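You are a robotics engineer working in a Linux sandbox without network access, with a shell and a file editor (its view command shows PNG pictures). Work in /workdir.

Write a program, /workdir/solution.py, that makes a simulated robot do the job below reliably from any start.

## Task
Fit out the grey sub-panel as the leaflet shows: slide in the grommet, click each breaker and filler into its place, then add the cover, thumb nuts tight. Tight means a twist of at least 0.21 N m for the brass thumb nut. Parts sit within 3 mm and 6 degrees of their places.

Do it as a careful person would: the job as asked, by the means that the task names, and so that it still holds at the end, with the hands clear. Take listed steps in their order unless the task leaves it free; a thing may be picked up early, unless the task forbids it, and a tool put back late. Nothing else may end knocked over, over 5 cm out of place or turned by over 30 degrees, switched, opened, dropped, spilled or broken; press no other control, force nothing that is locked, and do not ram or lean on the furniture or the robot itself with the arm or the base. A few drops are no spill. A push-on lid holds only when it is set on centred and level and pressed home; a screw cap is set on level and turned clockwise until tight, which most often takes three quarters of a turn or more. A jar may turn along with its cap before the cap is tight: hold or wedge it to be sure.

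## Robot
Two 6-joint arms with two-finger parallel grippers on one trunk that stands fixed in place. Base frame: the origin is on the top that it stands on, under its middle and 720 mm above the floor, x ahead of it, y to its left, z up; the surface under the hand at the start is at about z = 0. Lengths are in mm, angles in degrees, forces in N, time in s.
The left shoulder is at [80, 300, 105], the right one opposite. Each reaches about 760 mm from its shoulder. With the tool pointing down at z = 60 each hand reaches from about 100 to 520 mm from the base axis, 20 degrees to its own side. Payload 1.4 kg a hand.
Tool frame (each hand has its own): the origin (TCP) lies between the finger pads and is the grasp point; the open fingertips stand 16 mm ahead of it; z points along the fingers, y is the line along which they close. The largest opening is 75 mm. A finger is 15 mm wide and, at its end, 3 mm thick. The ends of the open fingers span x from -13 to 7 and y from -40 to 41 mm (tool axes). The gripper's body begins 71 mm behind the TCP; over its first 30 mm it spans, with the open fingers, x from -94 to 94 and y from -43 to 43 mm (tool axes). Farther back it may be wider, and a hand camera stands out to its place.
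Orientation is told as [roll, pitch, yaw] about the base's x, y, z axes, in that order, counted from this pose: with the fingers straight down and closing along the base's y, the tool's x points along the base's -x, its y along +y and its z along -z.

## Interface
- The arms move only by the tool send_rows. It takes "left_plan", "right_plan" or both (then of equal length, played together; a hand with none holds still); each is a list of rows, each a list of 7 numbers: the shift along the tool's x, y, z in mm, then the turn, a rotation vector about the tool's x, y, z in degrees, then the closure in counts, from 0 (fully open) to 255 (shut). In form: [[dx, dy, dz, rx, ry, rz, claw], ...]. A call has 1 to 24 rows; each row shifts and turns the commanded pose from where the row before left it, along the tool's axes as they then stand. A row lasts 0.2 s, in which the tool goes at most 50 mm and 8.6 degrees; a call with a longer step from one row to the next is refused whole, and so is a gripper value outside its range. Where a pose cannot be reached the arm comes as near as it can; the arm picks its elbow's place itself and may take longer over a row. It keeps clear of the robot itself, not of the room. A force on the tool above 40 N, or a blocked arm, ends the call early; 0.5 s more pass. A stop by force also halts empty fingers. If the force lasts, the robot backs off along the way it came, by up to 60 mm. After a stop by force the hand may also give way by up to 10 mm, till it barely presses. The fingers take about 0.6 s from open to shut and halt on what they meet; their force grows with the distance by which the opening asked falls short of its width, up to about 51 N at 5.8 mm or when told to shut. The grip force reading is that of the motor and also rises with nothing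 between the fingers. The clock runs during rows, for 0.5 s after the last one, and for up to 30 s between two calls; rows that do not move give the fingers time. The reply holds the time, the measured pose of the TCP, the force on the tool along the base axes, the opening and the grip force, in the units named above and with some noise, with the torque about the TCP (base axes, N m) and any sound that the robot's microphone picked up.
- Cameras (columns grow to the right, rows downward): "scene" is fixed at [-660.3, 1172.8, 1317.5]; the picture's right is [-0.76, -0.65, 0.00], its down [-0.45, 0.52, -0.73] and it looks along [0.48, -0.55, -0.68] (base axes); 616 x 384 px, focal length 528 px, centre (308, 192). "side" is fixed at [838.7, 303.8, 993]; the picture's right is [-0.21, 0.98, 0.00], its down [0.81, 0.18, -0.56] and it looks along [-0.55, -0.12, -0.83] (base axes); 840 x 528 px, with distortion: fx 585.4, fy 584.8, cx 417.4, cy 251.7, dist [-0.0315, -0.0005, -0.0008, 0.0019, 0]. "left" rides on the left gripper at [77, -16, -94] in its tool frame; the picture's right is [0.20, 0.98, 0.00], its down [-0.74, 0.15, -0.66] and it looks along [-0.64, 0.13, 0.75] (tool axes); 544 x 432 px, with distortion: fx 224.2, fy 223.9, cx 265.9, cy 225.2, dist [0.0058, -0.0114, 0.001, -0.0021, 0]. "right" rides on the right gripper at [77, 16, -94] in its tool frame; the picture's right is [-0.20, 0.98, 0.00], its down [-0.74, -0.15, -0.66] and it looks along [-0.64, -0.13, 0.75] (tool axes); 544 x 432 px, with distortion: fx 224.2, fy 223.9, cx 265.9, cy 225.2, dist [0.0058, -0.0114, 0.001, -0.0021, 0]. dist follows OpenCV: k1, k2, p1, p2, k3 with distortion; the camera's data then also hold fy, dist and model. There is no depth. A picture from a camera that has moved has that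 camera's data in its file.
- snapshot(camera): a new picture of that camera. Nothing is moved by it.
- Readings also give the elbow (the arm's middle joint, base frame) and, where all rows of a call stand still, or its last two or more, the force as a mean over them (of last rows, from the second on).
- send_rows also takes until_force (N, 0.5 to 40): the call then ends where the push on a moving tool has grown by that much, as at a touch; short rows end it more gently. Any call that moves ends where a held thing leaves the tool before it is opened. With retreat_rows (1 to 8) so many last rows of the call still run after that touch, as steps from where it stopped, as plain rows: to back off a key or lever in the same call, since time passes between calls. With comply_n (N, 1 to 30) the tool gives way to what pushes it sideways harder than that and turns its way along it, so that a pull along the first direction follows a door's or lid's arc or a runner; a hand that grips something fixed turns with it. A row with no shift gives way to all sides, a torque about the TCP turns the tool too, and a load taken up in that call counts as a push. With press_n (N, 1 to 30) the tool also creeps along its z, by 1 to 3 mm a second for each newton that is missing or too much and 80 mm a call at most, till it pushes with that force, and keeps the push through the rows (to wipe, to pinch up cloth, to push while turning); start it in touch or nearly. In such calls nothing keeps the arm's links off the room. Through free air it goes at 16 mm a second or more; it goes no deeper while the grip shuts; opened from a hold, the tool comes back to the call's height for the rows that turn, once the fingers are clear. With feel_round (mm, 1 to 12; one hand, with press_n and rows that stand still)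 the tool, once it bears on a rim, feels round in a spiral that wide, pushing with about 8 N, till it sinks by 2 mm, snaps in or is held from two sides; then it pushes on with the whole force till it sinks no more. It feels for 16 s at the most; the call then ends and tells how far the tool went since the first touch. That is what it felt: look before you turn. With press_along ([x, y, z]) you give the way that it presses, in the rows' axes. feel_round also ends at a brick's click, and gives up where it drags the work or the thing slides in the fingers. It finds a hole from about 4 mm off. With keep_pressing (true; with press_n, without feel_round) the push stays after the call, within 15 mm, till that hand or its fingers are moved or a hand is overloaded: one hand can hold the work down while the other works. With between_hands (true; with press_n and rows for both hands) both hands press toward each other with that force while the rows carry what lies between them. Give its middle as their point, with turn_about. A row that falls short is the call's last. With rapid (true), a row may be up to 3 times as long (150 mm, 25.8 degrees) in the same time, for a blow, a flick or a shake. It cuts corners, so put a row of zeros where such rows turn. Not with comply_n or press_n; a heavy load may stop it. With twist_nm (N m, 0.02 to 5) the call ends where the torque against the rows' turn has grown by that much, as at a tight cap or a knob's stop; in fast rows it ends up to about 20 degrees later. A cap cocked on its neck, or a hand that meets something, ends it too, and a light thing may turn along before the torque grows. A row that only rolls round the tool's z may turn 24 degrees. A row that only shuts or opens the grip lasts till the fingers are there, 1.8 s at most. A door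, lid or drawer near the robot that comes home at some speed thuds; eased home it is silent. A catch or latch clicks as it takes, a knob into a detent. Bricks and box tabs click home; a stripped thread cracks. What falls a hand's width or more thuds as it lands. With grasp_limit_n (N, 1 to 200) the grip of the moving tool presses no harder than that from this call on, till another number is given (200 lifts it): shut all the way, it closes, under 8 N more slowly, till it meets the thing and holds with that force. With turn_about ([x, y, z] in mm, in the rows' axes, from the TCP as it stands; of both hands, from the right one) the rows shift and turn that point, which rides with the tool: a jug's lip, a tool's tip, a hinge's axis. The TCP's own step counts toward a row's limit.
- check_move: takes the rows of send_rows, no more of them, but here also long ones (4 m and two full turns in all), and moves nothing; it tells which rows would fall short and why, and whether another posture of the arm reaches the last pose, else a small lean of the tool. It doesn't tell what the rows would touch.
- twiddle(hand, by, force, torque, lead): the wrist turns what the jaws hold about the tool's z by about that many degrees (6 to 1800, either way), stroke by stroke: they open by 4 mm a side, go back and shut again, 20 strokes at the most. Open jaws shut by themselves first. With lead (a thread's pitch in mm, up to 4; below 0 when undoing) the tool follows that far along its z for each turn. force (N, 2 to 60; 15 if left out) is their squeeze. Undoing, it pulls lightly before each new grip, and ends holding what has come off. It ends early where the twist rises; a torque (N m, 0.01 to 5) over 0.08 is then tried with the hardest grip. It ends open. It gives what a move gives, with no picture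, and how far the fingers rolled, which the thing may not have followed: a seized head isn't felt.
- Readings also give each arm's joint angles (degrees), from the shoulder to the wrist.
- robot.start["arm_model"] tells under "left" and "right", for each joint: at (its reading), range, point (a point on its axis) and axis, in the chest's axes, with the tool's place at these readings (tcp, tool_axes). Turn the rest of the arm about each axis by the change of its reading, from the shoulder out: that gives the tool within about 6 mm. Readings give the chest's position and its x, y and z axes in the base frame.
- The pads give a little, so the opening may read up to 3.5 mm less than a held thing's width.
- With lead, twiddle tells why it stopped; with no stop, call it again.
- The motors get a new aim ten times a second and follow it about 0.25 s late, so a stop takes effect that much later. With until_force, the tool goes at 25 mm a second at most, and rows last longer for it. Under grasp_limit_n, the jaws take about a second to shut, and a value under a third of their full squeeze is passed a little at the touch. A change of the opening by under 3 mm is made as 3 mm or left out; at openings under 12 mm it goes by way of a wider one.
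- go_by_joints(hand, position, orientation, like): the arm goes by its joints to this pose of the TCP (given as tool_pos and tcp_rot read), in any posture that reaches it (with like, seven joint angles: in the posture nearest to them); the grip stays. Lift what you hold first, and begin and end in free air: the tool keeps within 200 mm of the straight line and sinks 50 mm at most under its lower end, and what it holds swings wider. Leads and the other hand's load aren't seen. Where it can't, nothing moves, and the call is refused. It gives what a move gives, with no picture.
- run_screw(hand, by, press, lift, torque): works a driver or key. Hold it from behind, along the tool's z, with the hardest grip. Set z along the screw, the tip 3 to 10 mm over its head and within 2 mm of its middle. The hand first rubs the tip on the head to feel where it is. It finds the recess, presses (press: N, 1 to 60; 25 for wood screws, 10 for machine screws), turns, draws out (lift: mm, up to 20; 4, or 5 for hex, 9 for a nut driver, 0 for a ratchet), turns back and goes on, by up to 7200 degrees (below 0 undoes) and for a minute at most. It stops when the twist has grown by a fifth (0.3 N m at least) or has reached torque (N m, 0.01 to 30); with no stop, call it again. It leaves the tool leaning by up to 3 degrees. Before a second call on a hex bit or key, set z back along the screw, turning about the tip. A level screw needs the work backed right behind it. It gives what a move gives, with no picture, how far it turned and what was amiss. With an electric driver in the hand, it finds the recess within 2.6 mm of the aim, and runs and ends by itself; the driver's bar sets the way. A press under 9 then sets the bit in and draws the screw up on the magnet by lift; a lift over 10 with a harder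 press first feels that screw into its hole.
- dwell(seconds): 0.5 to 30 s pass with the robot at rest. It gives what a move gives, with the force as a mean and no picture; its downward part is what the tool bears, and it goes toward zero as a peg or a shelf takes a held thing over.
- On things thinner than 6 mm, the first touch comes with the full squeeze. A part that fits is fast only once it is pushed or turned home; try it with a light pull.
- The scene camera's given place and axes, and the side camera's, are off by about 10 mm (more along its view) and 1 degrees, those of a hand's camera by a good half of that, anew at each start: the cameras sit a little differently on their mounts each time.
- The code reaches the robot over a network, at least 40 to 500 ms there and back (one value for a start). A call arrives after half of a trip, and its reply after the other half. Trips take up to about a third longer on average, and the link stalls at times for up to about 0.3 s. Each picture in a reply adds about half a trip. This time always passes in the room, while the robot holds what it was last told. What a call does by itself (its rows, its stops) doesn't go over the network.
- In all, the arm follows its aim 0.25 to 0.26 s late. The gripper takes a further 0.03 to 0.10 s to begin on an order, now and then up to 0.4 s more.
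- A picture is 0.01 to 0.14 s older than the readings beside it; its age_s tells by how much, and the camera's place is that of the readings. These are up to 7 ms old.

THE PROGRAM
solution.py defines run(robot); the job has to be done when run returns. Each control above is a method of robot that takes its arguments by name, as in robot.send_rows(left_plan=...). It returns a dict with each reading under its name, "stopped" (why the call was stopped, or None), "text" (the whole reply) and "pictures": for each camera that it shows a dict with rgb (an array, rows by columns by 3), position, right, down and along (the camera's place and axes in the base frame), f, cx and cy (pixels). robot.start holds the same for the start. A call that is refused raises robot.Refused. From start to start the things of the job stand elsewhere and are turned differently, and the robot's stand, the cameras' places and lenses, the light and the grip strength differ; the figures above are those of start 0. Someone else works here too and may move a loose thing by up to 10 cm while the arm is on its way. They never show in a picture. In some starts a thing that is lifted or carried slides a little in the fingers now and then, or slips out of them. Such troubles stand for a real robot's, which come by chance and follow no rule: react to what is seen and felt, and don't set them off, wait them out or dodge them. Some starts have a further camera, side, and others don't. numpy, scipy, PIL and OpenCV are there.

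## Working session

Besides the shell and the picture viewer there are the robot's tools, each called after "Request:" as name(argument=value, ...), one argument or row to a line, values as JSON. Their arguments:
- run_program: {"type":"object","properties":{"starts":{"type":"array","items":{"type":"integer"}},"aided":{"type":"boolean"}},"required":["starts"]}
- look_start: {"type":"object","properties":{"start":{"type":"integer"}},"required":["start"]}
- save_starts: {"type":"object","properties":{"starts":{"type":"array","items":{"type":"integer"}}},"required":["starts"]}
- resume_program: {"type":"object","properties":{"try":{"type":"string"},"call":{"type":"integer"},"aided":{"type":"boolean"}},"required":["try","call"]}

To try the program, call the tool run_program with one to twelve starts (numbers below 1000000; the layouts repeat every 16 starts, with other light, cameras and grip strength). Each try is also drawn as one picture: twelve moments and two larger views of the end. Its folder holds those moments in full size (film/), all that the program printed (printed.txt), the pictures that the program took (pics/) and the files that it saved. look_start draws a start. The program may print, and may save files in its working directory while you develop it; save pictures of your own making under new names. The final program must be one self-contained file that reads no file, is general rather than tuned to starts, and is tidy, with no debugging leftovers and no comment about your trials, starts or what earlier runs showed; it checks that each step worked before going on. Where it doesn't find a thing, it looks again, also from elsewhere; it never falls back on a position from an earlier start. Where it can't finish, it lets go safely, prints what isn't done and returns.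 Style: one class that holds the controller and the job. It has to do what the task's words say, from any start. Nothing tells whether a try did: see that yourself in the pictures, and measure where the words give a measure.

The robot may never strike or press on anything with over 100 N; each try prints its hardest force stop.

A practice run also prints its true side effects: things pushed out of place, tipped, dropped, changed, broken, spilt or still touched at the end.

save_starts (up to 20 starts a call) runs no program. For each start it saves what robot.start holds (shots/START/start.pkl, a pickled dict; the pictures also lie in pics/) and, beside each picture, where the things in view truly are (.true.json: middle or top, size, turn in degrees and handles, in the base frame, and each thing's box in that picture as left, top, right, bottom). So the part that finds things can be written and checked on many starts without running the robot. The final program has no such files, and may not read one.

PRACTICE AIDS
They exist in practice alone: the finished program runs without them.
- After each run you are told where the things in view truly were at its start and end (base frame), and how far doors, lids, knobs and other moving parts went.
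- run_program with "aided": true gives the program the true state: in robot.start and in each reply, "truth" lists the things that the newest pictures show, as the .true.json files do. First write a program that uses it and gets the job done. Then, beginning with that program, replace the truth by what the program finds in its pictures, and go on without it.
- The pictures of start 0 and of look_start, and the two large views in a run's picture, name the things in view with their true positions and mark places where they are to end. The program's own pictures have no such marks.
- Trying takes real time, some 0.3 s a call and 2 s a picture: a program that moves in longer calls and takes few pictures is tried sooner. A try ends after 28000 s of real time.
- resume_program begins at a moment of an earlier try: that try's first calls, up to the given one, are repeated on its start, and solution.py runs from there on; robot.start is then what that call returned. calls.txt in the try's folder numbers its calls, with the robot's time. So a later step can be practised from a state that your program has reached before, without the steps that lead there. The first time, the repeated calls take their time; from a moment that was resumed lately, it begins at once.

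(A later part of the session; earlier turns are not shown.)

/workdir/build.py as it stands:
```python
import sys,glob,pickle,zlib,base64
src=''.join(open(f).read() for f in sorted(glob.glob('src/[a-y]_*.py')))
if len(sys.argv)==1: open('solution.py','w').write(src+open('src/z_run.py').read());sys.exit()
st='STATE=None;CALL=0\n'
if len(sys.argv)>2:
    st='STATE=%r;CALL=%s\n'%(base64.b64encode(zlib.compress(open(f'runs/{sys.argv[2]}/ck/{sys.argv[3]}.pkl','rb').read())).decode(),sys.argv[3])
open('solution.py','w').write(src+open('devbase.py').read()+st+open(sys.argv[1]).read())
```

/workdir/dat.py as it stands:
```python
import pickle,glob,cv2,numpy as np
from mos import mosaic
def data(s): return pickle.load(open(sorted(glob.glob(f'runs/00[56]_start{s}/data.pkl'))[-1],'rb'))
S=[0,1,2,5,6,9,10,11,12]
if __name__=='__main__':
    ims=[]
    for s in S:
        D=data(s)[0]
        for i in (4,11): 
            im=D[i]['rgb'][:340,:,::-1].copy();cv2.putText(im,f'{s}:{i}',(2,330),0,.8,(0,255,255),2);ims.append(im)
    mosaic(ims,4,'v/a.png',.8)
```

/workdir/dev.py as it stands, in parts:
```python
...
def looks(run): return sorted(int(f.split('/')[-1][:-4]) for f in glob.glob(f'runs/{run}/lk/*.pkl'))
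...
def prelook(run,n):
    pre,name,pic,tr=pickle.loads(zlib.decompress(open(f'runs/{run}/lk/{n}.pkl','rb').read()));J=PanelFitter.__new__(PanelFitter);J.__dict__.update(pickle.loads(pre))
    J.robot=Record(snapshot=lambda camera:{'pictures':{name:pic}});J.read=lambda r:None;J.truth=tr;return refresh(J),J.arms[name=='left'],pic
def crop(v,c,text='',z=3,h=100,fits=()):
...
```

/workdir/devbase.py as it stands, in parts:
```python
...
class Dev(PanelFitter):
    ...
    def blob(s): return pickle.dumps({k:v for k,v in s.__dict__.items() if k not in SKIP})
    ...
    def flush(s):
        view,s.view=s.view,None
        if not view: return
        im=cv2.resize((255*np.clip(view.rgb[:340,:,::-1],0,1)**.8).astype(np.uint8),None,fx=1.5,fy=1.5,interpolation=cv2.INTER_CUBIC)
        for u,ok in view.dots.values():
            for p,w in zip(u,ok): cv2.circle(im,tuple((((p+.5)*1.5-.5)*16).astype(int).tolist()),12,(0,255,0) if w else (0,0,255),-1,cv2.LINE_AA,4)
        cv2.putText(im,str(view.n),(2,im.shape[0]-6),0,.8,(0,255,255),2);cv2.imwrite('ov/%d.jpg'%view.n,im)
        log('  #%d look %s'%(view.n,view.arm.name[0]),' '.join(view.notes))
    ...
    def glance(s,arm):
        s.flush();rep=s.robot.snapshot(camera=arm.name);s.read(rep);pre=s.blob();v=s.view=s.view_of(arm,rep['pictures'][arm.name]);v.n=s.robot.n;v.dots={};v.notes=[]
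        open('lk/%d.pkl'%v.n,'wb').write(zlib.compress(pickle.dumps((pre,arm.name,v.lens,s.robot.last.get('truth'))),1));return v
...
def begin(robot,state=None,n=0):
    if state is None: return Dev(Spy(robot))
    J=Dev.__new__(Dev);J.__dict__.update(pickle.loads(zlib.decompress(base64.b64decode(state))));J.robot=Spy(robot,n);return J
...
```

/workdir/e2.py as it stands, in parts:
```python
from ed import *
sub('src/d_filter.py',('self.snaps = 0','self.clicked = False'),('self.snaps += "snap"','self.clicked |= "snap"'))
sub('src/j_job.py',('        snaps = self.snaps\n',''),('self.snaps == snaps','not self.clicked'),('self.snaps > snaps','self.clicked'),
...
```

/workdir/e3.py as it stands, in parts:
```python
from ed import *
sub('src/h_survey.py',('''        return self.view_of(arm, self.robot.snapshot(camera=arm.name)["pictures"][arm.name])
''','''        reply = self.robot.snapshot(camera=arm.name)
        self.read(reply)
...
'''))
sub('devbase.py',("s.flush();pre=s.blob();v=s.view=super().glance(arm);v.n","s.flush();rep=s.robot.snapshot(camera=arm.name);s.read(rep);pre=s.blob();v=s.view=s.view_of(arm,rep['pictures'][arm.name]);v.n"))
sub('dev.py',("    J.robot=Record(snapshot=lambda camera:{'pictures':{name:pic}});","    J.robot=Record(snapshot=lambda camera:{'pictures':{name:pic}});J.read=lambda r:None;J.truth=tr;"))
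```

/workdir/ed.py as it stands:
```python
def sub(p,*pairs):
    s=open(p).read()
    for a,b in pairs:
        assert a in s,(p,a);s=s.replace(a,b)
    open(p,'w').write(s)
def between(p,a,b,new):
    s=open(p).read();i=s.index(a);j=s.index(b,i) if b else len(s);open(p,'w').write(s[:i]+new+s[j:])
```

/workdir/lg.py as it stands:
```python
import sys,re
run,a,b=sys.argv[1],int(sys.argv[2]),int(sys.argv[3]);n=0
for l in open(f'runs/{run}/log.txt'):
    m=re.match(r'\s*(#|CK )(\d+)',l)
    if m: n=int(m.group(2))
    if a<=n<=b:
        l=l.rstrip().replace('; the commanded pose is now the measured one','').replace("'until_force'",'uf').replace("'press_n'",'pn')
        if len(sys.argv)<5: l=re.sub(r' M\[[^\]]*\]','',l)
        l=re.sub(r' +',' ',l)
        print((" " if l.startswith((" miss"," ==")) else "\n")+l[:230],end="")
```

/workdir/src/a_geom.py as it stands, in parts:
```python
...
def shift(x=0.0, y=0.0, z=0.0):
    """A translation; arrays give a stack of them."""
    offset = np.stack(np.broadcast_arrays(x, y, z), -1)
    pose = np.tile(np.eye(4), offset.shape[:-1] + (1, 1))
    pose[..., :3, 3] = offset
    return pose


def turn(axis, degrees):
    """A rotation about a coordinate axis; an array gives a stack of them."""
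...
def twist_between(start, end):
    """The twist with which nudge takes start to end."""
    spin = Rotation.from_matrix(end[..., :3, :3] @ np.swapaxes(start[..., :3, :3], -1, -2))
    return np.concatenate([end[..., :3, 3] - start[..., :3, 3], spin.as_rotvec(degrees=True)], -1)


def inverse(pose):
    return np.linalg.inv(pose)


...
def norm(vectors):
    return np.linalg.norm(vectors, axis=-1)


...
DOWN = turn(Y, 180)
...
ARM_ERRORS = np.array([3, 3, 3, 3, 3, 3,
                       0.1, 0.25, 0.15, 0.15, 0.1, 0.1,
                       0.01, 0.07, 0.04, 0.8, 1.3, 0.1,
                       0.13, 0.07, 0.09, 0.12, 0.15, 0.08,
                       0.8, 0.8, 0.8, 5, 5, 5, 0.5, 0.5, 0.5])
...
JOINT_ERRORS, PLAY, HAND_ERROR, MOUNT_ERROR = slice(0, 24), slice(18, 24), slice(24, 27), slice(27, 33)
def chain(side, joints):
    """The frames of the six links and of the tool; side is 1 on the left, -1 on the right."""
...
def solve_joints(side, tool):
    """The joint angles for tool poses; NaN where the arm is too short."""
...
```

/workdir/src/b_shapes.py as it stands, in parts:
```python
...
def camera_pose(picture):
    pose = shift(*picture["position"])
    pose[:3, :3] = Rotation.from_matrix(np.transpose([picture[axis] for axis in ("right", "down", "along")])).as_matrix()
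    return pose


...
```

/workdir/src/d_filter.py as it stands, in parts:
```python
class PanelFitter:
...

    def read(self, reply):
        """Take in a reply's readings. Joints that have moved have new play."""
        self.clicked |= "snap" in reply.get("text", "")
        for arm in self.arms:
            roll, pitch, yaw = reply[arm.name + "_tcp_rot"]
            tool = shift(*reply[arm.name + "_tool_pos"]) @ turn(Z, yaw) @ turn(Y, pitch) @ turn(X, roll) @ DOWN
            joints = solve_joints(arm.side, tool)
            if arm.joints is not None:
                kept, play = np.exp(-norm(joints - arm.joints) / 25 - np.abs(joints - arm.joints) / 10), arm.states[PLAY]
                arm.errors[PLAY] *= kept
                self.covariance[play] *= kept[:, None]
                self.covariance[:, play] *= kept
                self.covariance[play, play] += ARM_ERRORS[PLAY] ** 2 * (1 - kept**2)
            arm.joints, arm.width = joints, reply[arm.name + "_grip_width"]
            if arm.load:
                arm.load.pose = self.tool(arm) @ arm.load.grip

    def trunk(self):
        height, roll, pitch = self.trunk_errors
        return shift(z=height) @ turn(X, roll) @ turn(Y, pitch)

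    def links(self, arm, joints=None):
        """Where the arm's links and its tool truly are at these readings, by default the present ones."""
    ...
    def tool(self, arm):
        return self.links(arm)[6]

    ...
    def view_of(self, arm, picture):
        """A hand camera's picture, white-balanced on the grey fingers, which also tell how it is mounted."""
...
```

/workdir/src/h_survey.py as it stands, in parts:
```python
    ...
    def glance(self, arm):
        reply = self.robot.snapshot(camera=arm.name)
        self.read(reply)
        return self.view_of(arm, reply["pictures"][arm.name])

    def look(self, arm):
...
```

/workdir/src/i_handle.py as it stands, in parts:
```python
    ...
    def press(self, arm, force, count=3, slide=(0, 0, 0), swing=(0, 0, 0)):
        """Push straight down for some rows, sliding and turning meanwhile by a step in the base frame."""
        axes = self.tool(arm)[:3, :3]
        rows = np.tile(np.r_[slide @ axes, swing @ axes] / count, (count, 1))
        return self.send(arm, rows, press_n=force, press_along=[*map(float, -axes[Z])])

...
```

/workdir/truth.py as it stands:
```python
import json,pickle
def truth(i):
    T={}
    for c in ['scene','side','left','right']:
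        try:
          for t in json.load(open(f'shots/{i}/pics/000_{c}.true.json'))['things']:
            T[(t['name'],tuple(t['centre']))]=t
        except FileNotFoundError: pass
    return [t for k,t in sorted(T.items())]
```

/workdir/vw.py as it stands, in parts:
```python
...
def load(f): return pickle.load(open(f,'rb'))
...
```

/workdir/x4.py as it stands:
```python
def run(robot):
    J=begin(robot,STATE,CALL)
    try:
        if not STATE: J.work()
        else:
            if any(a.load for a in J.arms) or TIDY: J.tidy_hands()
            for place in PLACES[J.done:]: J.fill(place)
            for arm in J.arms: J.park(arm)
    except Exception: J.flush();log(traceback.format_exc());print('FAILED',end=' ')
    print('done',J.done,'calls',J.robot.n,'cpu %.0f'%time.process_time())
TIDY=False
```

Request:
run_program(
  starts=[0,2,4,7,9,11,12],
  aided=true,
)

```text
start 0: the program ran to its end; ended at 0 s after 1 calls; force stops 0; side effects: none; picture: runs/019_start0/film.png
truly, at the start (base frame, mm): black cable grommet middle [161.0, 609.0, 17.0], turned 90.0 degrees; grey panel cover middle [289.0, 421.0, 13.0], turned 7.0 degrees; green double breaker middle [449.0, 169.0, 25.0], turned -121.0 degrees; yellow single breaker middle [396.0, -35.0, 12.0], turned 110.0 degrees; blue single breaker middle [514.0, -158.0, 12.0], turned 167.0 degrees; yellow single breaker middle [127.0, -11.0, 12.0], turned 150.0 degrees; white blank filler middle [133.0, -126.0, 12.0], turned 40.0 degrees; blue single breaker middle [400.0, -186.0, 12.0], turned 41.0 degrees; white blank filler middle [286.0, -271.0, 12.0], turned -174.0 degrees; yellow single breaker middle [276.0, -114.0, 12.0], turned 156.0 degrees; blue single breaker middle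 [115.0, 126.0, 12.0], turned 104.0 degrees; red double breaker middle [234.0, -368.0, 25.0], turned 114.0 degrees; brass thumb nut middle [536.0, 489.0, 9.0], turned -58.0 degrees; brass thumb nut middle [509.0, 405.0, 9.0], turned -110.0 degrees; leaflet middle [609.0, 141.0, 133.0], turned -91.0 degrees
truly, at the end (base frame, mm): black cable grommet middle [161.0, 609.0, 17.0], turned 90.0 degrees; grey panel cover middle [289.0, 421.0, 13.0], turned 7.0 degrees; green double breaker middle [449.0, 169.0, 25.0], turned -121.0 degrees; yellow single breaker middle [396.0, -35.0, 12.0], turned 110.0 degrees; blue single breaker middle [514.0, -158.0, 12.0], turned 167.0 degrees; yellow single breaker middle [127.0, -11.0, 12.0], turned 150.0 degrees; white blank filler middle [133.0, -126.0, 12.0], turned 40.0 degrees; blue single breaker middle [400.0, -186.0, 12.0], turned 41.0 degrees; white blank filler middle [286.0, -271.0, 12.0], turned -174.0 degrees; yellow single breaker middle [276.0, -114.0, 12.0], turned 156.0 degrees; blue single breaker middle [115.0, 126.0, 12.0], turned 104.0 degrees; red double breaker middle [234.0, -368.0, 25.0], turned 114.0 degrees; brass thumb nut middle [536.0, 489.0, 9.0], turned -58.0 degrees; brass thumb nut middle [509.0, 405.0, 9.0], turned -110.0 degrees; leaflet middle [609.0, 141.0, 133.0], turned -91.0 degrees
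FAILED done 0 calls 1 cpu 0

start 2: the program ran to its end; ended at 0 s after 1 calls; force stops 0; side effects: none; picture: runs/019_start2/film.png
truly, at the start (base frame, mm): black cable grommet middle [421.0, 754.0, 17.0], turned -121.0 degrees; grey panel cover middle [134.0, 620.0, 13.0], turned 146.0 degrees; green double breaker middle [229.0, 152.0, 25.0], turned 119.0 degrees; yellow single breaker middle [431.0, 102.0, 12.0], turned -65.0 degrees; blue single breaker middle [374.0, 201.0, 31.0], turned 91.0 degrees; yellow single breaker middle [76.0, -84.0, 12.0], turned -23.0 degrees; white blank filler middle [216.0, 56.0, 12.0], turned -43.0 degrees; blue single breaker middle [341.0, 83.0, 12.0], turned 80.0 degrees; white blank filler middle [212.0, -45.0, 12.0], turned -93.0 degrees; yellow single breaker middle [297.0, -57.0, 12.0], turned -154.0 degrees; blue single breaker middle [419.0, -21.0, 12.0], turned 111.0 degrees; red double breaker middle [-3.0, 150.0, 25.0], turned 131.0 degrees; brass thumb nut middle [333.0, 799.0, 9.0], turned -54.0 degrees; brass thumb nut middle [259.0, 855.0, 9.0], turned 177.0 degrees; leaflet middle [604.0, 241.0, 133.0], turned -89.0 degrees; handle dome middle [330.0, -605.0, 16.0], turned -90.0 degrees
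truly, at the end (base frame, mm): black cable grommet middle [421.0, 754.0, 17.0], turned -121.0 degrees; grey panel cover middle [134.0, 620.0, 13.0], turned 146.0 degrees; green double breaker middle [229.0, 152.0, 25.0], turned 119.0 degrees; yellow single breaker middle [431.0, 102.0, 12.0], turned -65.0 degrees; blue single breaker middle [374.0, 201.0, 31.0], turned 91.0 degrees; yellow single breaker middle [76.0, -84.0, 12.0], turned -23.0 degrees; white blank filler middle [216.0, 56.0, 12.0], turned -43.0 degrees; blue single breaker middle [341.0, 83.0, 12.0], turned 80.0 degrees; white blank filler middle [212.0, -45.0, 12.0], turned -93.0 degrees; yellow single breaker middle [297.0, -57.0, 12.0], turned -154.0 degrees; blue single breaker middle [419.0, -21.0, 12.0], turned 111.0 degrees; red double breaker middle [-3.0, 150.0, 25.0], turned 131.0 degrees; brass thumb nut middle [333.0, 799.0, 9.0], turned -54.0 degrees; brass thumb nut middle [259.0, 855.0, 9.0], turned 177.0 degrees; leaflet middle [604.0, 241.0, 133.0], turned -89.0 degrees; handle dome middle [330.0, -605.0, 16.0], turned -90.0 degrees
FAILED done 0 calls 1 cpu 0

start 4: the program ran to its end; ended at 0 s after 1 calls; force stops 0; side effects: none; picture: runs/019_start4/film.png
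truly, at the start (base frame, mm): black cable grommet middle [354.0, 372.0, 17.0], turned 34.0 degrees; grey panel cover middle [293.0, 220.0, 13.0], turned -3.0 degrees; green double breaker middle [210.0, -388.0, 25.0], turned -124.0 degrees; yellow single breaker middle [414.0, -462.0, 12.0], turned -137.0 degrees; blue single breaker middle [307.0, -393.0, 12.0], turned 59.0 degrees; yellow single breaker middle [453.0, -179.0, 12.0], turned -66.0 degrees; white blank filler middle [436.0, -71.0, 12.0], turned -150.0 degrees; blue single breaker middle [159.0, -288.0, 12.0], turned -100.0 degrees; white blank filler middle [316.0, -519.0, 12.0], turned 14.0 degrees; yellow single breaker middle [115.0, -2.0, 12.0], turned 162.0 degrees; blue single breaker middle [328.0, -283.0, 12.0], turned -162.0 degrees; red double breaker middle [412.0, -297.0, 25.0], turned 5.0 degrees; brass thumb nut middle [459.0, 157.0, 9.0], turned -11.0 degrees; brass thumb nut middle [425.0, 397.0, 9.0], turned 140.0 degrees; leaflet middle [604.0, -85.0, 133.0], turned -90.0 degrees
truly, at the end (base frame, mm): black cable grommet middle [354.0, 372.0, 17.0], turned 34.0 degrees; grey panel cover middle [293.0, 220.0, 13.0], turned -3.0 degrees; green double breaker middle [210.0, -388.0, 25.0], turned -124.0 degrees; yellow single breaker middle [414.0, -462.0, 12.0], turned -137.0 degrees; blue single breaker middle [307.0, -393.0, 12.0], turned 59.0 degrees; yellow single breaker middle [453.0, -179.0, 12.0], turned -66.0 degrees; white blank filler middle [436.0, -71.0, 12.0], turned -150.0 degrees; blue single breaker middle [159.0, -288.0, 12.0], turned -100.0 degrees; white blank filler middle [316.0, -519.0, 12.0], turned 14.0 degrees; yellow single breaker middle [115.0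, -2.0, 12.0], turned 162.0 degrees; blue single breaker middle [328.0, -283.0, 12.0], turned -162.0 degrees; red double breaker middle [412.0, -297.0, 25.0], turned 5.0 degrees; brass thumb nut middle [459.0, 157.0, 9.0], turned -11.0 degrees; brass thumb nut middle [425.0, 397.0, 9.0], turned 140.0 degrees; leaflet middle [604.0, -85.0, 133.0], turned -90.0 degrees
FAILED done 0 calls 1 cpu 0

start 7: the program ran to its end; ended at 0 s after 1 calls; force stops 0; side effects: none; picture: runs/019_start7/film.png
truly, at the start (base frame, mm): black cable grommet middle [127.0, 450.0, 17.0], turned -139.0 degrees; grey panel cover middle [355.0, 440.0, 13.0], turned -5.0 degrees; green double breaker middle [432.0, -201.0, 25.0], turned 170.0 degrees; yellow single breaker middle [16.0, -118.0, 12.0], turned -34.0 degrees; blue single breaker middle [107.0, 118.0, 12.0], turned 25.0 degrees; yellow single breaker middle [108.0, -70.0, 12.0], turned 9.0 degrees; white blank filler middle [265.0, -84.0, 12.0], turned -1.0 degrees; blue single breaker middle [161.0, -313.0, 12.0], turned 2.0 degrees; white blank filler middle [398.0, -315.0, 12.0], turned 5.0 degrees; yellow single breaker middle [232.0, -188.0, 12.0], turned 28.0 degrees; blue single breaker middle [437.0, 104.0, 12.0], turned 98.0 degrees; red double breaker middle [437.0, -29.0, 25.0], turned -150.0 degrees; brass thumb nut middle [277.0, 636.0, 9.0], turned -167.0 degrees; brass thumb nut middle [341.0, 731.0, 9.0], turned -138.0 degrees; leaflet middle [609.0, 172.0, 133.0], turned -92.0 degrees
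truly, at the end (base frame, mm): black cable grommet middle [127.0, 450.0, 17.0], turned -139.0 degrees; grey panel cover middle [355.0, 440.0, 13.0], turned -5.0 degrees; green double breaker middle [432.0, -201.0, 25.0], turned 170.0 degrees; yellow single breaker middle [16.0, -118.0, 12.0], turned -34.0 degrees; blue single breaker middle [107.0, 118.0, 12.0], turned 25.0 degrees; yellow single breaker middle [108.0, -70.0, 12.0], turned 9.0 degrees; white blank filler middle [265.0, -84.0, 12.0], turned -1.0 degrees; blue single breaker middle [161.0, -313.0, 12.0], turned 2.0 degrees; white blank filler middle [398.0, -315.0, 12.0], turned 5.0 degrees; yellow single breaker middle [232.0, -188.0, 12.0], turned 28.0 degrees; blue single breaker middle [437.0, 104.0, 12.0], turned 98.0 degrees; red double breaker middle [437.0, -29.0, 25.0], turned -150.0 degrees; brass thumb nut middle [277.0, 636.0, 9.0], turned -167.0 degrees; brass thumb nut middle [341.0, 731.0, 9.0], turned -138.0 degrees; leaflet middle [609.0, 172.0, 133.0], turned -92.0 degrees
FAILED done 0 calls 1 cpu 0

start 9: the program ran to its end; ended at 0 s after 1 calls; force stops 0; side effects: none; picture: runs/019_start9/film.png
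truly, at the start (base frame, mm): black cable grommet middle [62.0, 67.0, 17.0], turned 104.0 degrees; grey panel cover middle [293.0, 64.0, 13.0], turned -12.0 degrees; green double breaker middle [434.0, -438.0, 25.0], turned 66.0 degrees; yellow single breaker middle [388.0, -634.0, 12.0], turned -16.0 degrees; blue single breaker middle [365.0, -545.0, 12.0], turned 88.0 degrees; yellow single breaker middle [143.0, -279.0, 31.0], turned -175.0 degrees; white blank filler middle [535.0, -615.0, 12.0], turned -115.0 degrees; blue single breaker middle [100.0, -497.0, 12.0], turned -113.0 degrees; white blank filler middle [228.0, -558.0, 12.0], turned -101.0 degrees; yellow single breaker middle [67.0, -640.0, 12.0], turned -81.0 degrees; blue single breaker middle [341.0, -435.0, 12.0], turned -13.0 degrees; red double breaker middle [298.0, -652.0, 25.0], turned 62.0 degrees; brass thumb nut middle [239.0, 288.0, 9.0], turned 55.0 degrees; brass thumb nut middle [507.0, 9.0, 9.0], turned -165.0 degrees
truly, at the end (base frame, mm): black cable grommet middle [62.0, 67.0, 17.0], turned 104.0 degrees; grey panel cover middle [293.0, 64.0, 13.0], turned -12.0 degrees; green double breaker middle [434.0, -438.0, 25.0], turned 66.0 degrees; yellow single breaker middle [388.0, -634.0, 12.0], turned -16.0 degrees; blue single breaker middle [365.0, -545.0, 12.0], turned 88.0 degrees; yellow single breaker middle [143.0, -279.0, 31.0], turned -175.0 degrees; white blank filler middle [535.0, -615.0, 12.0], turned -115.0 degrees; blue single breaker middle [100.0, -497.0, 12.0], turned -113.0 degrees; white blank filler middle [228.0, -558.0, 12.0], turned -101.0 degrees; yellow single breaker middle [67.0, -640.0, 12.0], turned -81.0 degrees; blue single breaker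 middle [341.0, -435.0, 12.0], turned -13.0 degrees; red double breaker middle [298.0, -652.0, 25.0], turned 62.0 degrees; brass thumb nut middle [239.0, 288.0, 9.0], turned 55.0 degrees; brass thumb nut middle [507.0, 9.0, 9.0], turned -165.0 degrees
FAILED done 0 calls 1 cpu 0

start 11: the program ran to its end; ended at 0 s after 1 calls; force stops 0; side effects: none; picture: runs/019_start11/film.png
truly, at the start (base frame, mm): black cable grommet middle [420.0, 264.0, 17.0], turned 162.0 degrees; grey panel cover middle [285.0, 58.0, 13.0], turned -157.0 degrees; green double breaker middle [473.0, -394.0, 25.0], turned -52.0 degrees; yellow single breaker middle [323.0, -769.0, 12.0], turned -14.0 degrees; blue single breaker middle [528.0, -559.0, 12.0], turned -4.0 degrees; yellow single breaker middle [446.0, -494.0, 12.0], turned 177.0 degrees; white blank filler middle [358.0, -671.0, 12.0], turned -141.0 degrees; blue single breaker middle [153.0, -460.0, 12.0], turned -152.0 degrees; white blank filler middle [303.0, -546.0, 12.0], turned -126.0 degrees; yellow single breaker middle [94.0, -589.0, 12.0], turned -154.0 degrees; blue single breaker middle [264.0, -681.0, 12.0], turned 93.0 degrees; red double breaker middle [392.0, -588.0, 31.0], turned -88.0 degrees; brass thumb nut middle [294.0, 277.0, 9.0], turned 64.0 degrees; brass thumb nut middle [147.0, 299.0, 9.0], turned -153.0 degrees
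truly, at the end (base frame, mm): black cable grommet middle [420.0, 264.0, 17.0], turned 162.0 degrees; grey panel cover middle [285.0, 58.0, 13.0], turned -157.0 degrees; green double breaker middle [473.0, -394.0, 25.0], turned -52.0 degrees; yellow single breaker middle [323.0, -769.0, 12.0], turned -14.0 degrees; blue single breaker middle [528.0, -559.0, 12.0], turned -4.0 degrees; yellow single breaker middle [446.0, -494.0, 12.0], turned 177.0 degrees; white blank filler middle [358.0, -671.0, 12.0], turned -141.0 degrees; blue single breaker middle [153.0, -460.0, 12.0], turned -152.0 degrees; white blank filler middle [303.0, -546.0, 12.0], turned -126.0 degrees; yellow single breaker middle [94.0, -589.0, 12.0], turned -154.0 degrees; blue single breaker middle [264.0, -681.0, 12.0], turned 93.0 degrees; red double breaker middle [392.0, -588.0, 31.0], turned -88.0 degrees; brass thumb nut middle [294.0, 277.0, 9.0], turned 64.0 degrees; brass thumb nut middle [147.0, 299.0, 9.0], turned -153.0 degrees
FAILED done 0 calls 1 cpu 0

start 12: the program ran to its end; ended at 0 s after 1 calls; force stops 0; side effects: none; picture: runs/019_start12/film.png
truly, at the start (base frame, mm): black cable grommet middle [305.0, 291.0, 17.0], turned -27.0 degrees; grey panel cover middle [314.0, 120.0, 13.0], turned 6.0 degrees; green double breaker middle [508.0, -537.0, 25.0], turned -59.0 degrees; yellow single breaker middle [171.0, -493.0, 12.0], turned -23.0 degrees; blue single breaker middle [298.0, -481.0, 12.0], turned 175.0 degrees; yellow single breaker middle [128.0, -117.0, 12.0], turned 128.0 degrees; white blank filler middle [254.0, -376.0, 12.0], turned -81.0 degrees; blue single breaker middle [139.0, -623.0, 12.0], turned -24.0 degrees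; white blank filler middle [296.0, -569.0, 12.0], turned -178.0 degrees; yellow single breaker middle [149.0, -210.0, 12.0], turned 81.0 degrees; blue single breaker middle [461.0, -303.0, 12.0], turned 20.0 degrees; red double breaker middle [421.0, -437.0, 25.0], turned -144.0 degrees; brass thumb nut middle [294.0, 376.0, 9.0], turned -40.0 degrees; brass thumb nut middle [487.0, 341.0, 9.0], turned -35.0 degrees; leaflet middle [619.0, -160.0, 133.0], turned -90.0 degrees
truly, at the end (base frame, mm): black cable grommet middle [305.0, 291.0, 17.0], turned -27.0 degrees; grey panel cover middle [314.0, 120.0, 13.0], turned 6.0 degrees; green double breaker middle [508.0, -537.0, 25.0], turned -59.0 degrees; yellow single breaker middle [171.0, -493.0, 12.0], turned -23.0 degrees; blue single breaker middle [298.0, -481.0, 12.0], turned 175.0 degrees; yellow single breaker middle [128.0, -117.0, 12.0], turned 128.0 degrees; white blank filler middle [254.0, -376.0, 12.0], turned -81.0 degrees; blue single breaker middle [139.0, -623.0, 12.0], turned -24.0 degrees; white blank filler middle [296.0, -569.0, 12.0], turned -178.0 degrees; yellow single breaker middle [149.0, -210.0, 12.0], turned 81.0 degrees; blue single breaker middle [461.0, -303.0, 12.0], turned 20.0 degrees; red double breaker middle [421.0, -437.0, 25.0], turned -144.0 degrees; brass thumb nut middle [294.0, 376.0, 9.0], turned -40.0 degrees; brass thumb nut middle [487.0, 341.0, 9.0], turned -35.0 degrees; leaflet middle [619.0, -160.0, 133.0], turned -90.0 degrees
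FAILED done 0 calls 1 cpu 0
```

```bash
cd /workdir; tail -3 runs/019_start0/log.txt; cat > e4.py <<'E'
from ed import *
sub('src/h_survey.py',('''        reply = self.robot.snapshot(camera=arm.name)
        self.read(reply)
        return self.view_of(arm, reply["pictures"][arm.name])
''','''        picture = self.robot.snapshot(camera=arm.name)["pictures"][arm.name]
        self.note_pose(arm, camera_pose(picture) @ inverse(arm.given_mount))
        return self.view_of(arm, picture)
'''))
between('src/d_filter.py','    def read(','    def trunk(','''    def read(self, reply):
        """Take in a reply's readings."""
        self.clicked |= "snap" in reply.get("text", "")
        for arm in self.arms:
            roll, pitch, yaw = reply[arm.name + "_tcp_rot"]
            self.note_pose(arm, shift(*reply[arm.name + "_tool_pos"]) @ turn(Z, yaw) @ turn(Y, pitch) @ turn(X, roll) @ DOWN)
            arm.width = reply[arm.name + "_grip_width"]

    def note_pose(self, arm, tool):
        """Take in the tool's pose as it is read. Joints that have moved have new play."""
        joints = solve_joints(arm.side, tool)
        if arm.joints is not None:
            kept, play = np.exp(-norm(joints - arm.joints) / 25 - np.abs(joints - arm.joints) / 10), arm.states[PLAY]
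            arm.errors[PLAY] *= kept
            self.covariance[play] *= kept[:, None]
            self.covariance[:, play] *= kept
            self.covariance[play, play] += ARM_ERRORS[PLAY] ** 2 * (1 - kept**2)
        arm.joints = joints
        if arm.load:
            arm.load.pose = self.tool(arm) @ arm.load.grip

''')
sub('devbase.py',("s.flush();rep=s.robot.snapshot(camera=arm.name);s.read(rep);pre=s.blob();v=s.view=s.view_of(arm,rep['pictures'][arm.name]);v.n","s.flush();pre=s.blob();v=s.view=super().glance(arm);v.n"))
sub('dev.py',("J.read=lambda r:None;",""))
E
python3 e4.py; cat > t44.py <<'E'
from dev import *
for run in ('016_start5','016_start0'):
  o=[]
  for n in looks(run)[::2]:
    J,arm,pic=prelook(run,n);w=twist_between(chain(arm.side,arm.joints)[6],camera_pose(pic)@inverse(arm.given_mount));w=np.r_[w[:3]@chain(arm.side,arm.joints)[6][:3,:3],w[3:]];o.append(np.r_[w,arm.side])
  o=np.array(o)
  for s in (-1,1): print(o[o[:,6]==s].mean(0),o[o[:,6]==s].std(0))
print(pic['position'],pic['right'],pic['age_s'])
E
python3 t44.py
```

```text
                       ~~~~~^^^^^^^^^^^^^^^^^^^^^^^
KeyError: 'right_tcp_rot'

[-0.12  0.42 -0.27  0.    0.05  0.01 -1.  ] [0.24 0.2  0.17 0.05 0.07 0.04 0.  ]
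[-0.48 -0.21 -0.18  0.03  0.03  0.04  1.  ] [0.64 0.65 0.25 0.04 0.04 0.03 0.  ]
[ 0.01 -0.2   0.09  0.01  0.03 -0.04 -1.  ] [0.28 0.26 0.28 0.09 0.1  0.05 0.  ]
[-0.74  0.73 -0.28 -0.03  0.07  0.03  1.  ] [0.64 0.68 0.39 0.08 0.08 0.05 0.  ]
[-15.4 -93.2  69.3] [0.14 0.97 0.2 ] 0.124
```

```bash
cd /workdir; cat > t44.py <<'E'
from dev import *
for run in ('016_start5','016_start0','016_start1'):
  o=[]
  for n in looks(run)[:150]:
    J,arm,pic=prelook(run,n);T=chain(arm.side,arm.joints)[6];C=camera_pose(pic);o.append((arm.side,T,C,n))
  for s in (-1,1):
    T=np.array([x[1] for x in o if x[0]==s]);C=np.array([x[2] for x in o if x[0]==s])
    A=np.concatenate([T[:,:3,:3],np.tile(np.eye(3),(len(T),1,1))],2).reshape(-1,6);b=(C-T)[:,:3,3].ravel()
    x=np.linalg.lstsq(A,b,rcond=None)[0];x2=np.linalg.lstsq(A[:,:3],b,rcond=None)[0];print(len(T),x,(A@x-b).reshape(-1,3).std(0),(A[:,:3]@x2-b).reshape(-1,3).std(0))
print(list(pic['position']),list(pic['right']))
E
python3 t44.py
```

```text
130 [ 77.46  16.09 -93.42  -0.07  -0.23   0.21] [0.2  0.2  0.16] [0.21 0.22 0.17]
20 [ 74.52 -15.36 -89.84  -1.04  -0.    -0.33] [0.18 0.18 0.19] [0.37 0.29 0.22]
35 [ 77.51  16.02 -93.32   0.24  -0.12   0.28] [0.15 0.16 0.2 ] [0.19 0.17 0.2 ]
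62 [ 77.49 -16.08 -93.6   -0.14  -1.03  -0.64] [0.28 0.16 0.18] [0.4  0.31 0.22]
122 [ 77.49  16.06 -93.44  -0.08  -0.19   0.17] [0.17 0.2  0.2 ] [0.18 0.21 0.2 ]
28 [ 77.48 -16.04 -93.41  -0.84   0.21  -0.37] [0.13 0.16 0.14] [0.22 0.3  0.16]
[np.float64(235.7), np.float64(-449.6), np.float64(117.2)] [np.float64(0.2085), np.float64(0.9771), np.float64(0.0422)]
```

```bash
cd /workdir; cat > e5.py <<'E'
from ed import *
sub('src/h_survey.py',('''        picture = self.robot.snapshot(camera=arm.name)["pictures"][arm.name]
        self.note_pose(arm, camera_pose(picture) @ inverse(arm.given_mount))
        return self.view_of(arm, picture)
''','''        return self.view_of(arm, self.robot.snapshot(camera=arm.name)["pictures"][arm.name])
'''))
between('src/d_filter.py','    def read(','    def trunk(','''    def read(self, reply):
        """Take in a reply's readings. Joints that have moved have new play."""
        self.clicked |= "snap" in reply.get("text", "")
        for arm in self.arms:
            roll, pitch, yaw = reply[arm.name + "_tcp_rot"]
            tool = shift(*reply[arm.name + "_tool_pos"]) @ turn(Z, yaw) @ turn(Y, pitch) @ turn(X, roll) @ DOWN
            joints = solve_joints(arm.side, tool)
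            if arm.joints is not None:
                kept, play = np.exp(-norm(joints - arm.joints) / 25 - np.abs(joints - arm.joints) / 10), arm.states[PLAY]
                arm.errors[PLAY] *= kept
                self.covariance[play] *= kept[:, None]
                self.covariance[:, play] *= kept
                self.covariance[play, play] += ARM_ERRORS[PLAY] ** 2 * (1 - kept**2)
            arm.joints, arm.width = joints, reply[arm.name + "_grip_width"]
            if arm.load:
                arm.load.pose = self.tool(arm) @ arm.load.grip

''')
E
python3 e5.py; python3 build.py x4.py; python3 -c "import solution"
```

```text
(no output)
```

Request:
run_program(
  starts=[5],
  aided=true,
)

```text
start 5: the program ran to its end; ended at 1721 s after 965 calls; force stops 0; side effects: none; picture: runs/020_start5/film.png
truly, at the start (base frame, mm): black cable grommet middle [299.0, 269.0, 17.0], turned -88.0 degrees; grey panel cover middle [327.0, 62.0, 13.0], turned 2.0 degrees; green double breaker middle [337.0, -738.0, 25.0], turned 72.0 degrees; yellow single breaker middle [388.0, -548.0, 12.0], turned -89.0 degrees; blue single breaker middle [42.0, -512.0, 12.0], turned -136.0 degrees; yellow single breaker middle [218.0, -535.0, 12.0], turned -130.0 degrees; white blank filler middle [393.0, -432.0, 12.0], turned 103.0 degrees; blue single breaker middle [200.0, -768.0, 12.0], turned 130.0 degrees; white blank filler middle [194.0, -631.0, 12.0], turned -95.0 degrees; yellow single breaker middle [327.0, -645.0, 12.0], turned 150.0 degrees; blue single breaker middle [168.0, -404.0, 12.0], turned 5.0 degrees; red double breaker middle [517.0, -550.0, 25.0], turned -38.0 degrees; brass thumb nut middle [104.0, -76.0, 9.0],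 turned -25.0 degrees; brass thumb nut middle [463.0, 238.0, 9.0], turned -66.0 degrees; leaflet middle [620.0, -271.0, 133.0], turned -89.0 degrees
truly, at the end (base frame, mm): black cable grommet middle [188.0, -260.0, 39.0], turned -90.0 degrees; grey panel cover middle [295.0, -261.0, 69.0], turned 90.0 degrees; green double breaker middle [340.0, -209.0, 45.0], turned 90.0 degrees; yellow single breaker middle [250.0, -247.0, 45.0], turned 90.0 degrees; blue single breaker middle [250.0, -272.0, 45.0], turned 90.0 degrees; yellow single breaker middle [340.0, -247.0, 45.0], turned 90.0 degrees; white blank filler middle [250.0, -221.0, 41.0], turned 90.0 degrees; blue single breaker middle [250.0, -196.0, 45.0], turned -90.0 degrees; white blank filler middle [340.0, -324.0, 42.0], turned 90.0 degrees; yellow single breaker middle [340.0, -298.0, 45.0], turned 90.0 degrees; blue single breaker middle [340.0, -273.0, 45.0], turned 90.0 degrees; red double breaker middle [250.0, -310.0, 45.0], turned 90.0 degrees; brass thumb nut middle [295.0, -157.0, 68.0], turned -10.0 degrees; brass thumb nut middle [295.0, -363.0, 68.0], turned 115.0 degrees
258 the blue is not where it was; 860 the nut does not go in; done 14 calls 965 cpu 119
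```

```bash
cd /workdir; grep "CK.*advance 1[23]\|SCREWED\|ERR" runs/020_start5/log.txt | cut -c1-120; n=$(grep "CK.*advance 13" runs/020_start5/log.txt | head -1 | awk '{print $2}'); python3 lg.py 020_start5 $((n-22)) $n m | cut -c1-150; echo; python3 lg.py 020_start5 825 860 | cut -c1-170
```

```text
ERR the blue is not where it was
CK 696 advance 12 nut missing [] t1162 cpu 109
SCREWED 1983.5052819280397
CK 777 advance 13 nut missing [] t1357 cpu 112
CK 796 advance 13 nut missing [] t1384 cpu 113
ERR the nut does not go in
CK 870 advance 13 nut missing [] t1499 cpu 117
SCREWED 1975.6975765682732

 #755 r 24 t1305 F[1.4, 1.1, -0.4] M[0.01, 0.0, -0.05] w41.8
 #756 r 7 t1307 F[-0.1, 0.2, -0.4] M[-0.01, 0.02, 0.03] w41.8
 #757 r 3 t1308 F[0.6, 0.0, 0.4] M[-0.13, 0.14, 0.0] w26.3
 #758 r 24 {'twist_nm': 0.2} t1314 F[-0.9, -1.6, 0.0] M[0.19, -0.01, 0.05] w26.3
 #759 r 7 {'twist_nm': 0.2} t1315 F[-1.1, -0.2, 0.8] M[0.1, -0.42, 0.02] w26.3
 #760 r 3 t1317 F[1.1, -0.1, -0.4] M[0.0, -0.01, 0.02] w42.2
 #761 r 24 t1322 F[-0.3, -1.0, 0.5] M[-0.01, -0.02, -0.03] w42.2
 #762 r 7 t1324 F[-0.1, -1.0, -0.3] M[0.0, -0.03, 0.03] w42.2
 #763 r 3 t1326 F[-0.6, -0.7, 0.6] M[0.02, -0.07, -0.02] w26.6
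 #764 r 24 {'twist_nm': 0.2} t1332 F[-1.1, -1.4, -0.2] M[0.35, -0.22, 0.08] w26.6
 #765 r 7 {'twist_nm': 0.2} t1334 F[0.8, 0.3, 1.0] M[-0.14, -0.06, 0.01] w26.6
 #766 r 3 t1335 F[1.9, 0.1, 0.1] M[-0.02, -0.02, 0.03] w41.8
 #767 r 24 t1340 F[0.2, 0.2, -0.6] M[0.0, 0.01, -0.01] w41.8
 #768 r 7 t1342 F[0.2, -0.1, 0.1] M[0.01, -0.01, 0.0] w41.8
 #769 r 3 t1344 F[-0.2, 1.0, 0.3] M[-0.06, 0.11, 0.0] w26.3
 #770 r 24 {'twist_nm': 0.2} t1349 F[3.8, 1.6, 2.4] M[-0.21, 0.25, 0.07] w26.3
 #771 r 7 {'twist_nm': 0.2} t1350 F[-0.3, 0.7, -0.3] M[-0.12, 0.21, -0.1] w25.9 stopped in row 4 (right hand): the torque grew by the amount asked
 #772 r 3 t1352 F[1.7, 0.1, 1.3] M[-0.06, 0.33, 0.26] w25.9
 #773 r 3 t1353 F[1.6, -0.3, 1.1] M[0.04, 0.09, 0.36] w25.9
 #774 r 3 t1354 F[1.1, -0.9, 1.4] M[0.08, -0.1, 0.45] w25.9
SCREWED 1983.5052819280397
 #775 r 3 t1355 F[-0.4, 0.2, 0.7] M[-0.02, 0.03, 0.06] w38.1
 #776 r 7 t1357 F[0.0, 0.5, -1.2] M[0.0, -0.01, 0.01] w38.1  miss [-0.5 -0.7 -1.5 -0.1 0.2 -0.7]
 #777 look r PLACED nut ('0.89', array([ 0.4, 0.3, 1.4, -0.7, -1.5, -0.3])) match 0.97
CK 777 advance 13 nut missing [] t1357 cpu 112
TAKE nut52 left tilt 20 w 28 at [457. 241. 0. 0. 0. -17.] -> [385. -65. 0. 0. 0. -24.] last False cost 20


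 #825 look r LOAD True 0.93>0.93 [-0. -0. 0.]
 #826 r 2 {uf: 15} t1436 F[-0.7, 0.6, -0.6] w26.6  miss [ 0.6 0.4 -2.6 0.1 0.4 0. ]
 #827 look r pan4:0.57/1.0 LOAD True 0.93>0.93 [-0. 0. 0.]
 #828 r 2 t1437 F[0.2, -0.3, 0.2] w26.6  miss [ 1.5 -0.1 1. 0.2 0.1 -0.1]
 #829 r 2 t1438 F[1.3, 0.0, -0.8] w26.6  miss [-0.5 -0.7 -0.7 0.1 0.2 -0.1]
 #830 r 2 t1439 F[0.1, -0.7, -0.5] w26.6  miss [-0.3 -0.1 -0.3 0. 0.1 0.1]  == settle [-0.3 -0.2 21.7 0. 0.1 -0. ]
 #831 r 9 {pn: 4} t1441 F[0.8, -1.1, 4.8] w26.6  == press [ 0.4 0.2 19.3 -0.2 -0.5 -0. ]
 #832 r 3 {pn: 4} t1442 F[-0.3, -1.2, 4.3] w26.6  == press [ 0.2 0.7 19.3 -0.5 -0.8 -0. ]
 #833 r 6 {pn: 4} t1444 F[-0.8, 0.5, 4.2] w26.6  == press [ 0.1 -1.1 19.1 -0.2 -0.8 -0. ]
 #834 r 4 {pn: 4} t1446 F[-1.2, -0.6, 3.2] w26.6  == press [ 0.6 0. 19. -0.2 -0.4 -0. ]
 #835 r 6 {pn: 4} t1448 F[0.7, -0.2, 5.9] w26.6  == press [ 0.1 -0.5 19.2 -0.4 -1.3 -0. ]
 #836 r 6 {pn: 4} t1449 F[-1.4, -1.6, 4.7] w26.6  == press [ 0.6 1. 19. -1.1 -1. -0. ]
 #837 r 9 {pn: 4} t1452 F[-0.7, 0.8, 5.1] w26.6  == press [ 0.2 -1.3 19.2 0.3 -0.8 -0. ]
 #838 r 4 {pn: 4} t1453 F[0.8, 0.3, 5.5] w26.6  == press [-0. -1.5 19.3 0.4 -1.1 -0. ]
 #839 r 9 {pn: 4} t1456 F[1.2, -2.0, 5.0] w26.6  == press [ 0.3 1. 19.4 -1.1 -1.4 -0. ]
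 #840 r 3 {pn: 4} t1457 F[-0.7, 0.4, 5.8] w26.6  == press [ 0.2 -0.3 19.3 -1.1 -1.4 -0. ]
 #841 r 5 {pn: 2} t1458 F[0.0, 0.3, 4.0] w26.6  == press [ 0.1 -0.5 19.4 -0.8 -1.3 -0. ]
 #842 r 2 {uf: 25} t1459 F[-0.7, 0.6, -1.1] w26.6  miss [-2.6 1.2 -4.8 0.2 0.8 0.1]
 #843 look r LOAD True 0.93>0.93 [0. 0. 0.]
 #844 r 2 {uf: 15} t1461 F[0.1, 0.0, -1.5] w26.6  miss [ 1. 0.4 -1.8 0.1 0.1 -0.1]
 #845 look r pan4:0.57/1.0 LOAD True 0.93>0.93 [-0. -0. 0.]
 #846 r 2 t1462 F[-0.2, -0.6, -0.2] w26.6  miss [ 0.7 -0.4 1.1 0.3 0.3 0. ]
 #847 r 2 t1463 F[0.6, 0.3, -0.5] w26.6  miss [-0.3 0.1 0.2 -0. 0.2 -0. ]  == settle [-0.3 0. 22.2 -0. 0.2 -0. ]
 #848 r 9 {pn: 4} t1465 F[1.4, 0.0, 4.6] w26.6  == press [ 0.8 -0. 19.1 -0.2 -0.3 -0. ]
 #849 r 3 {pn: 4} t1466 F[0.3, -0.2, 5.0] w26.6  == press [ 0.9 0.7 19.1 -0.5 -0.6 -0. ]
 #850 r 6 {pn: 4} t1468 F[0.0, 0.9, 5.6] w26.6  == press [ 0.4 -1. 19. -0.1 -0.7 -0. ]
 #851 r 4 {pn: 4} t1470 F[-2.0, 0.9, 5.7] w26.6  == press [ 0.7 -0.1 18.9 -0.1 -0.6 -0. ]
 #852 r 6 {pn: 4} t1472 F[1.0, -0.6, 5.9] w26.3  == press [ 0.5 -0.5 19.2 -0.2 -1. -0. ]
 #853 r 6 {pn: 4} t1473 F[-1.0, -1.5, 4.3] w26.3  == press [ 0.9 1.1 19. -1.1 -0.8 -0. ]
 #854 r 9 {pn: 4} t1476 F[-0.5, 1.4, 5.8] w26.3  == press [ 0.4 -1.1 19.1 0.3 -0.7 -0. ]
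 #855 r 4 {pn: 4} t1477 F[2.8, 1.3, 5.3] w26.3  == press [ 0.1 -1.4 19.2 0.6 -1.2 -0. ]
 #856 r 9 {pn: 4} t1479 F[-0.2, -1.7, 4.6] w26.3  == press [ 0.7 1. 19.3 -0.8 -1.6 -0. ]
 #857 r 3 {pn: 4} t1481 F[-0.8, 1.0, 4.8] w26.3  == press [ 0.7 -0.1 19.3 -0.8 -1.6 -0. ]
 #858 r 5 {pn: 2} t1482 F[-0.6, 1.4, 4.1] w26.3  == press [ 0.7 -0.3 19.4 -0.7 -1.3 -0. ]
 #859 r 2 {uf: 25} t1483 F[-1.6, 0.3, -1.2] w26.3  miss [-2.7 0.8 -6.1 0.3 1. -0. ]
 #860 look r LOAD True 0.92>0.92 [-0. -0. 0.]
ERR the nut does not go in
CK 860 tidy t1483 cpu 116
```

View /workdir/runs/020_start5/film.png

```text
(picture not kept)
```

```bash
cd /workdir; cat > solution.py <<'E'
import numpy as np
def run(robot):
    p0=np.array(robot.start['right_tool_pos'])
    r=robot.send_rows(right_plan=[[0,0,0,0,0,0,255]]*2,press_n=4,feel_round=6,press_along=[0,0,1])
    print(r['time_s']-robot.start['time_s'],np.array(r['right_tool_pos'])-p0,r['right_contact_force'],r['stopped'],[l for l in r['text'].split('\n') if not l.startswith(('left','right_','chest','truth'))])
E
```

```text
(no output)
```

Request:
resume_program(
  try="020_start5",
  call=831,
)

```text
start 5: the program ran to its end; ended at 1458 s after 1 calls; force stops 0; side effects: sp nut1 is still touched; picture: runs/021_start5/film.png
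truly, at the start (base frame, mm): black cable grommet middle [299.0, 269.0, 17.0], turned -88.0 degrees; grey panel cover middle [327.0, 62.0, 13.0], turned 2.0 degrees; green double breaker middle [337.0, -738.0, 25.0], turned 72.0 degrees; yellow single breaker middle [388.0, -548.0, 12.0], turned -89.0 degrees; blue single breaker middle [42.0, -512.0, 12.0], turned -136.0 degrees; yellow single breaker middle [218.0, -535.0, 12.0], turned -130.0 degrees; white blank filler middle [393.0, -432.0, 12.0], turned 103.0 degrees; blue single breaker middle [200.0, -768.0, 12.0], turned 130.0 degrees; white blank filler middle [194.0, -631.0, 12.0], turned -95.0 degrees; yellow single breaker middle [327.0, -645.0, 12.0], turned 150.0 degrees; blue single breaker middle [168.0, -404.0, 12.0], turned 5.0 degrees; red double breaker middle [517.0, -550.0, 25.0], turned -38.0 degrees; brass thumb nut middle [104.0, -76.0, 9.0], turned -25.0 degrees; brass thumb nut middle [463.0, 238.0, 9.0], turned -66.0 degrees; leaflet middle [620.0, -271.0, 133.0], turned -89.0 degrees
truly, at the end (base frame, mm): black cable grommet middle [188.0, -260.0, 39.0], turned -90.0 degrees; grey panel cover middle [295.0, -261.0, 69.0], turned 90.0 degrees; green double breaker middle [340.0, -209.0, 45.0], turned 90.0 degrees; yellow single breaker middle [250.0, -247.0, 45.0], turned 90.0 degrees; blue single breaker middle [250.0, -272.0, 45.0], turned 90.0 degrees; yellow single breaker middle [340.0, -247.0, 45.0], turned 90.0 degrees; white blank filler middle [250.0, -221.0, 41.0], turned 90.0 degrees; blue single breaker middle [250.0, -196.0, 45.0], turned -90.0 degrees; white blank filler middle [340.0, -324.0, 42.0], turned 90.0 degrees; yellow single breaker middle [340.0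, -298.0, 45.0], turned 90.0 degrees; blue single breaker middle [340.0, -273.0, 45.0], turned 90.0 degrees; red double breaker middle [250.0, -310.0, 45.0], turned 90.0 degrees; brass thumb nut middle [295.0, -157.0, 68.0], turned -10.0 degrees; brass thumb nut middle [292.0, -360.0, 86.0], turned 131.0 degrees; leaflet middle [620.0, -271.0, 133.0], turned -89.0 degrees
16.799999999999955 [-4.6  5.1 -0.9] [-0.3, -1.8, 3.7] None ['time_s: 1458.0', "right joints allow a turn about the tool's z of: [110.0, -140.0]", 'the right tool went since the first touch: [-4.6, 4.2, -0.6]']
```

```bash
cd /workdir; cat > x6.py <<'E'
def tr(J):
    t=J.robot.snapshot(camera='right')['truth'];t2=J.robot.snapshot(camera='scene')['truth']
    return [{k:v for k,v in x.items() if k in('centre','middle','tilt','tilt_deg')} for x in t2 if 'nut' in x['name'] or 'cover' in x['name']],t2[-1].keys()
def run(robot):
    J=begin(robot,STATE,831);J.read(robot.start);arm=J.arms[0];arm.claw=255
    print(tr(J));p0=J.tool(arm)[:3,3];sent=np.zeros(3)
    for a in np.arange(0,1500,90):
        r=2.5+a/360*1.0;target=r*np.array([np.cos(np.radians(a)),np.sin(np.radians(a)),0])
        J.press(arm,3,4,slide=target-sent);sent=target;d=J.tool(arm)[:3,3]-p0;print(d.round(1),end=' ')
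        if d[2]<-4: break
    print(tr(J)[0])
E
python3 build.py x6.py 020_start5 870
```

```text
(no output)
```

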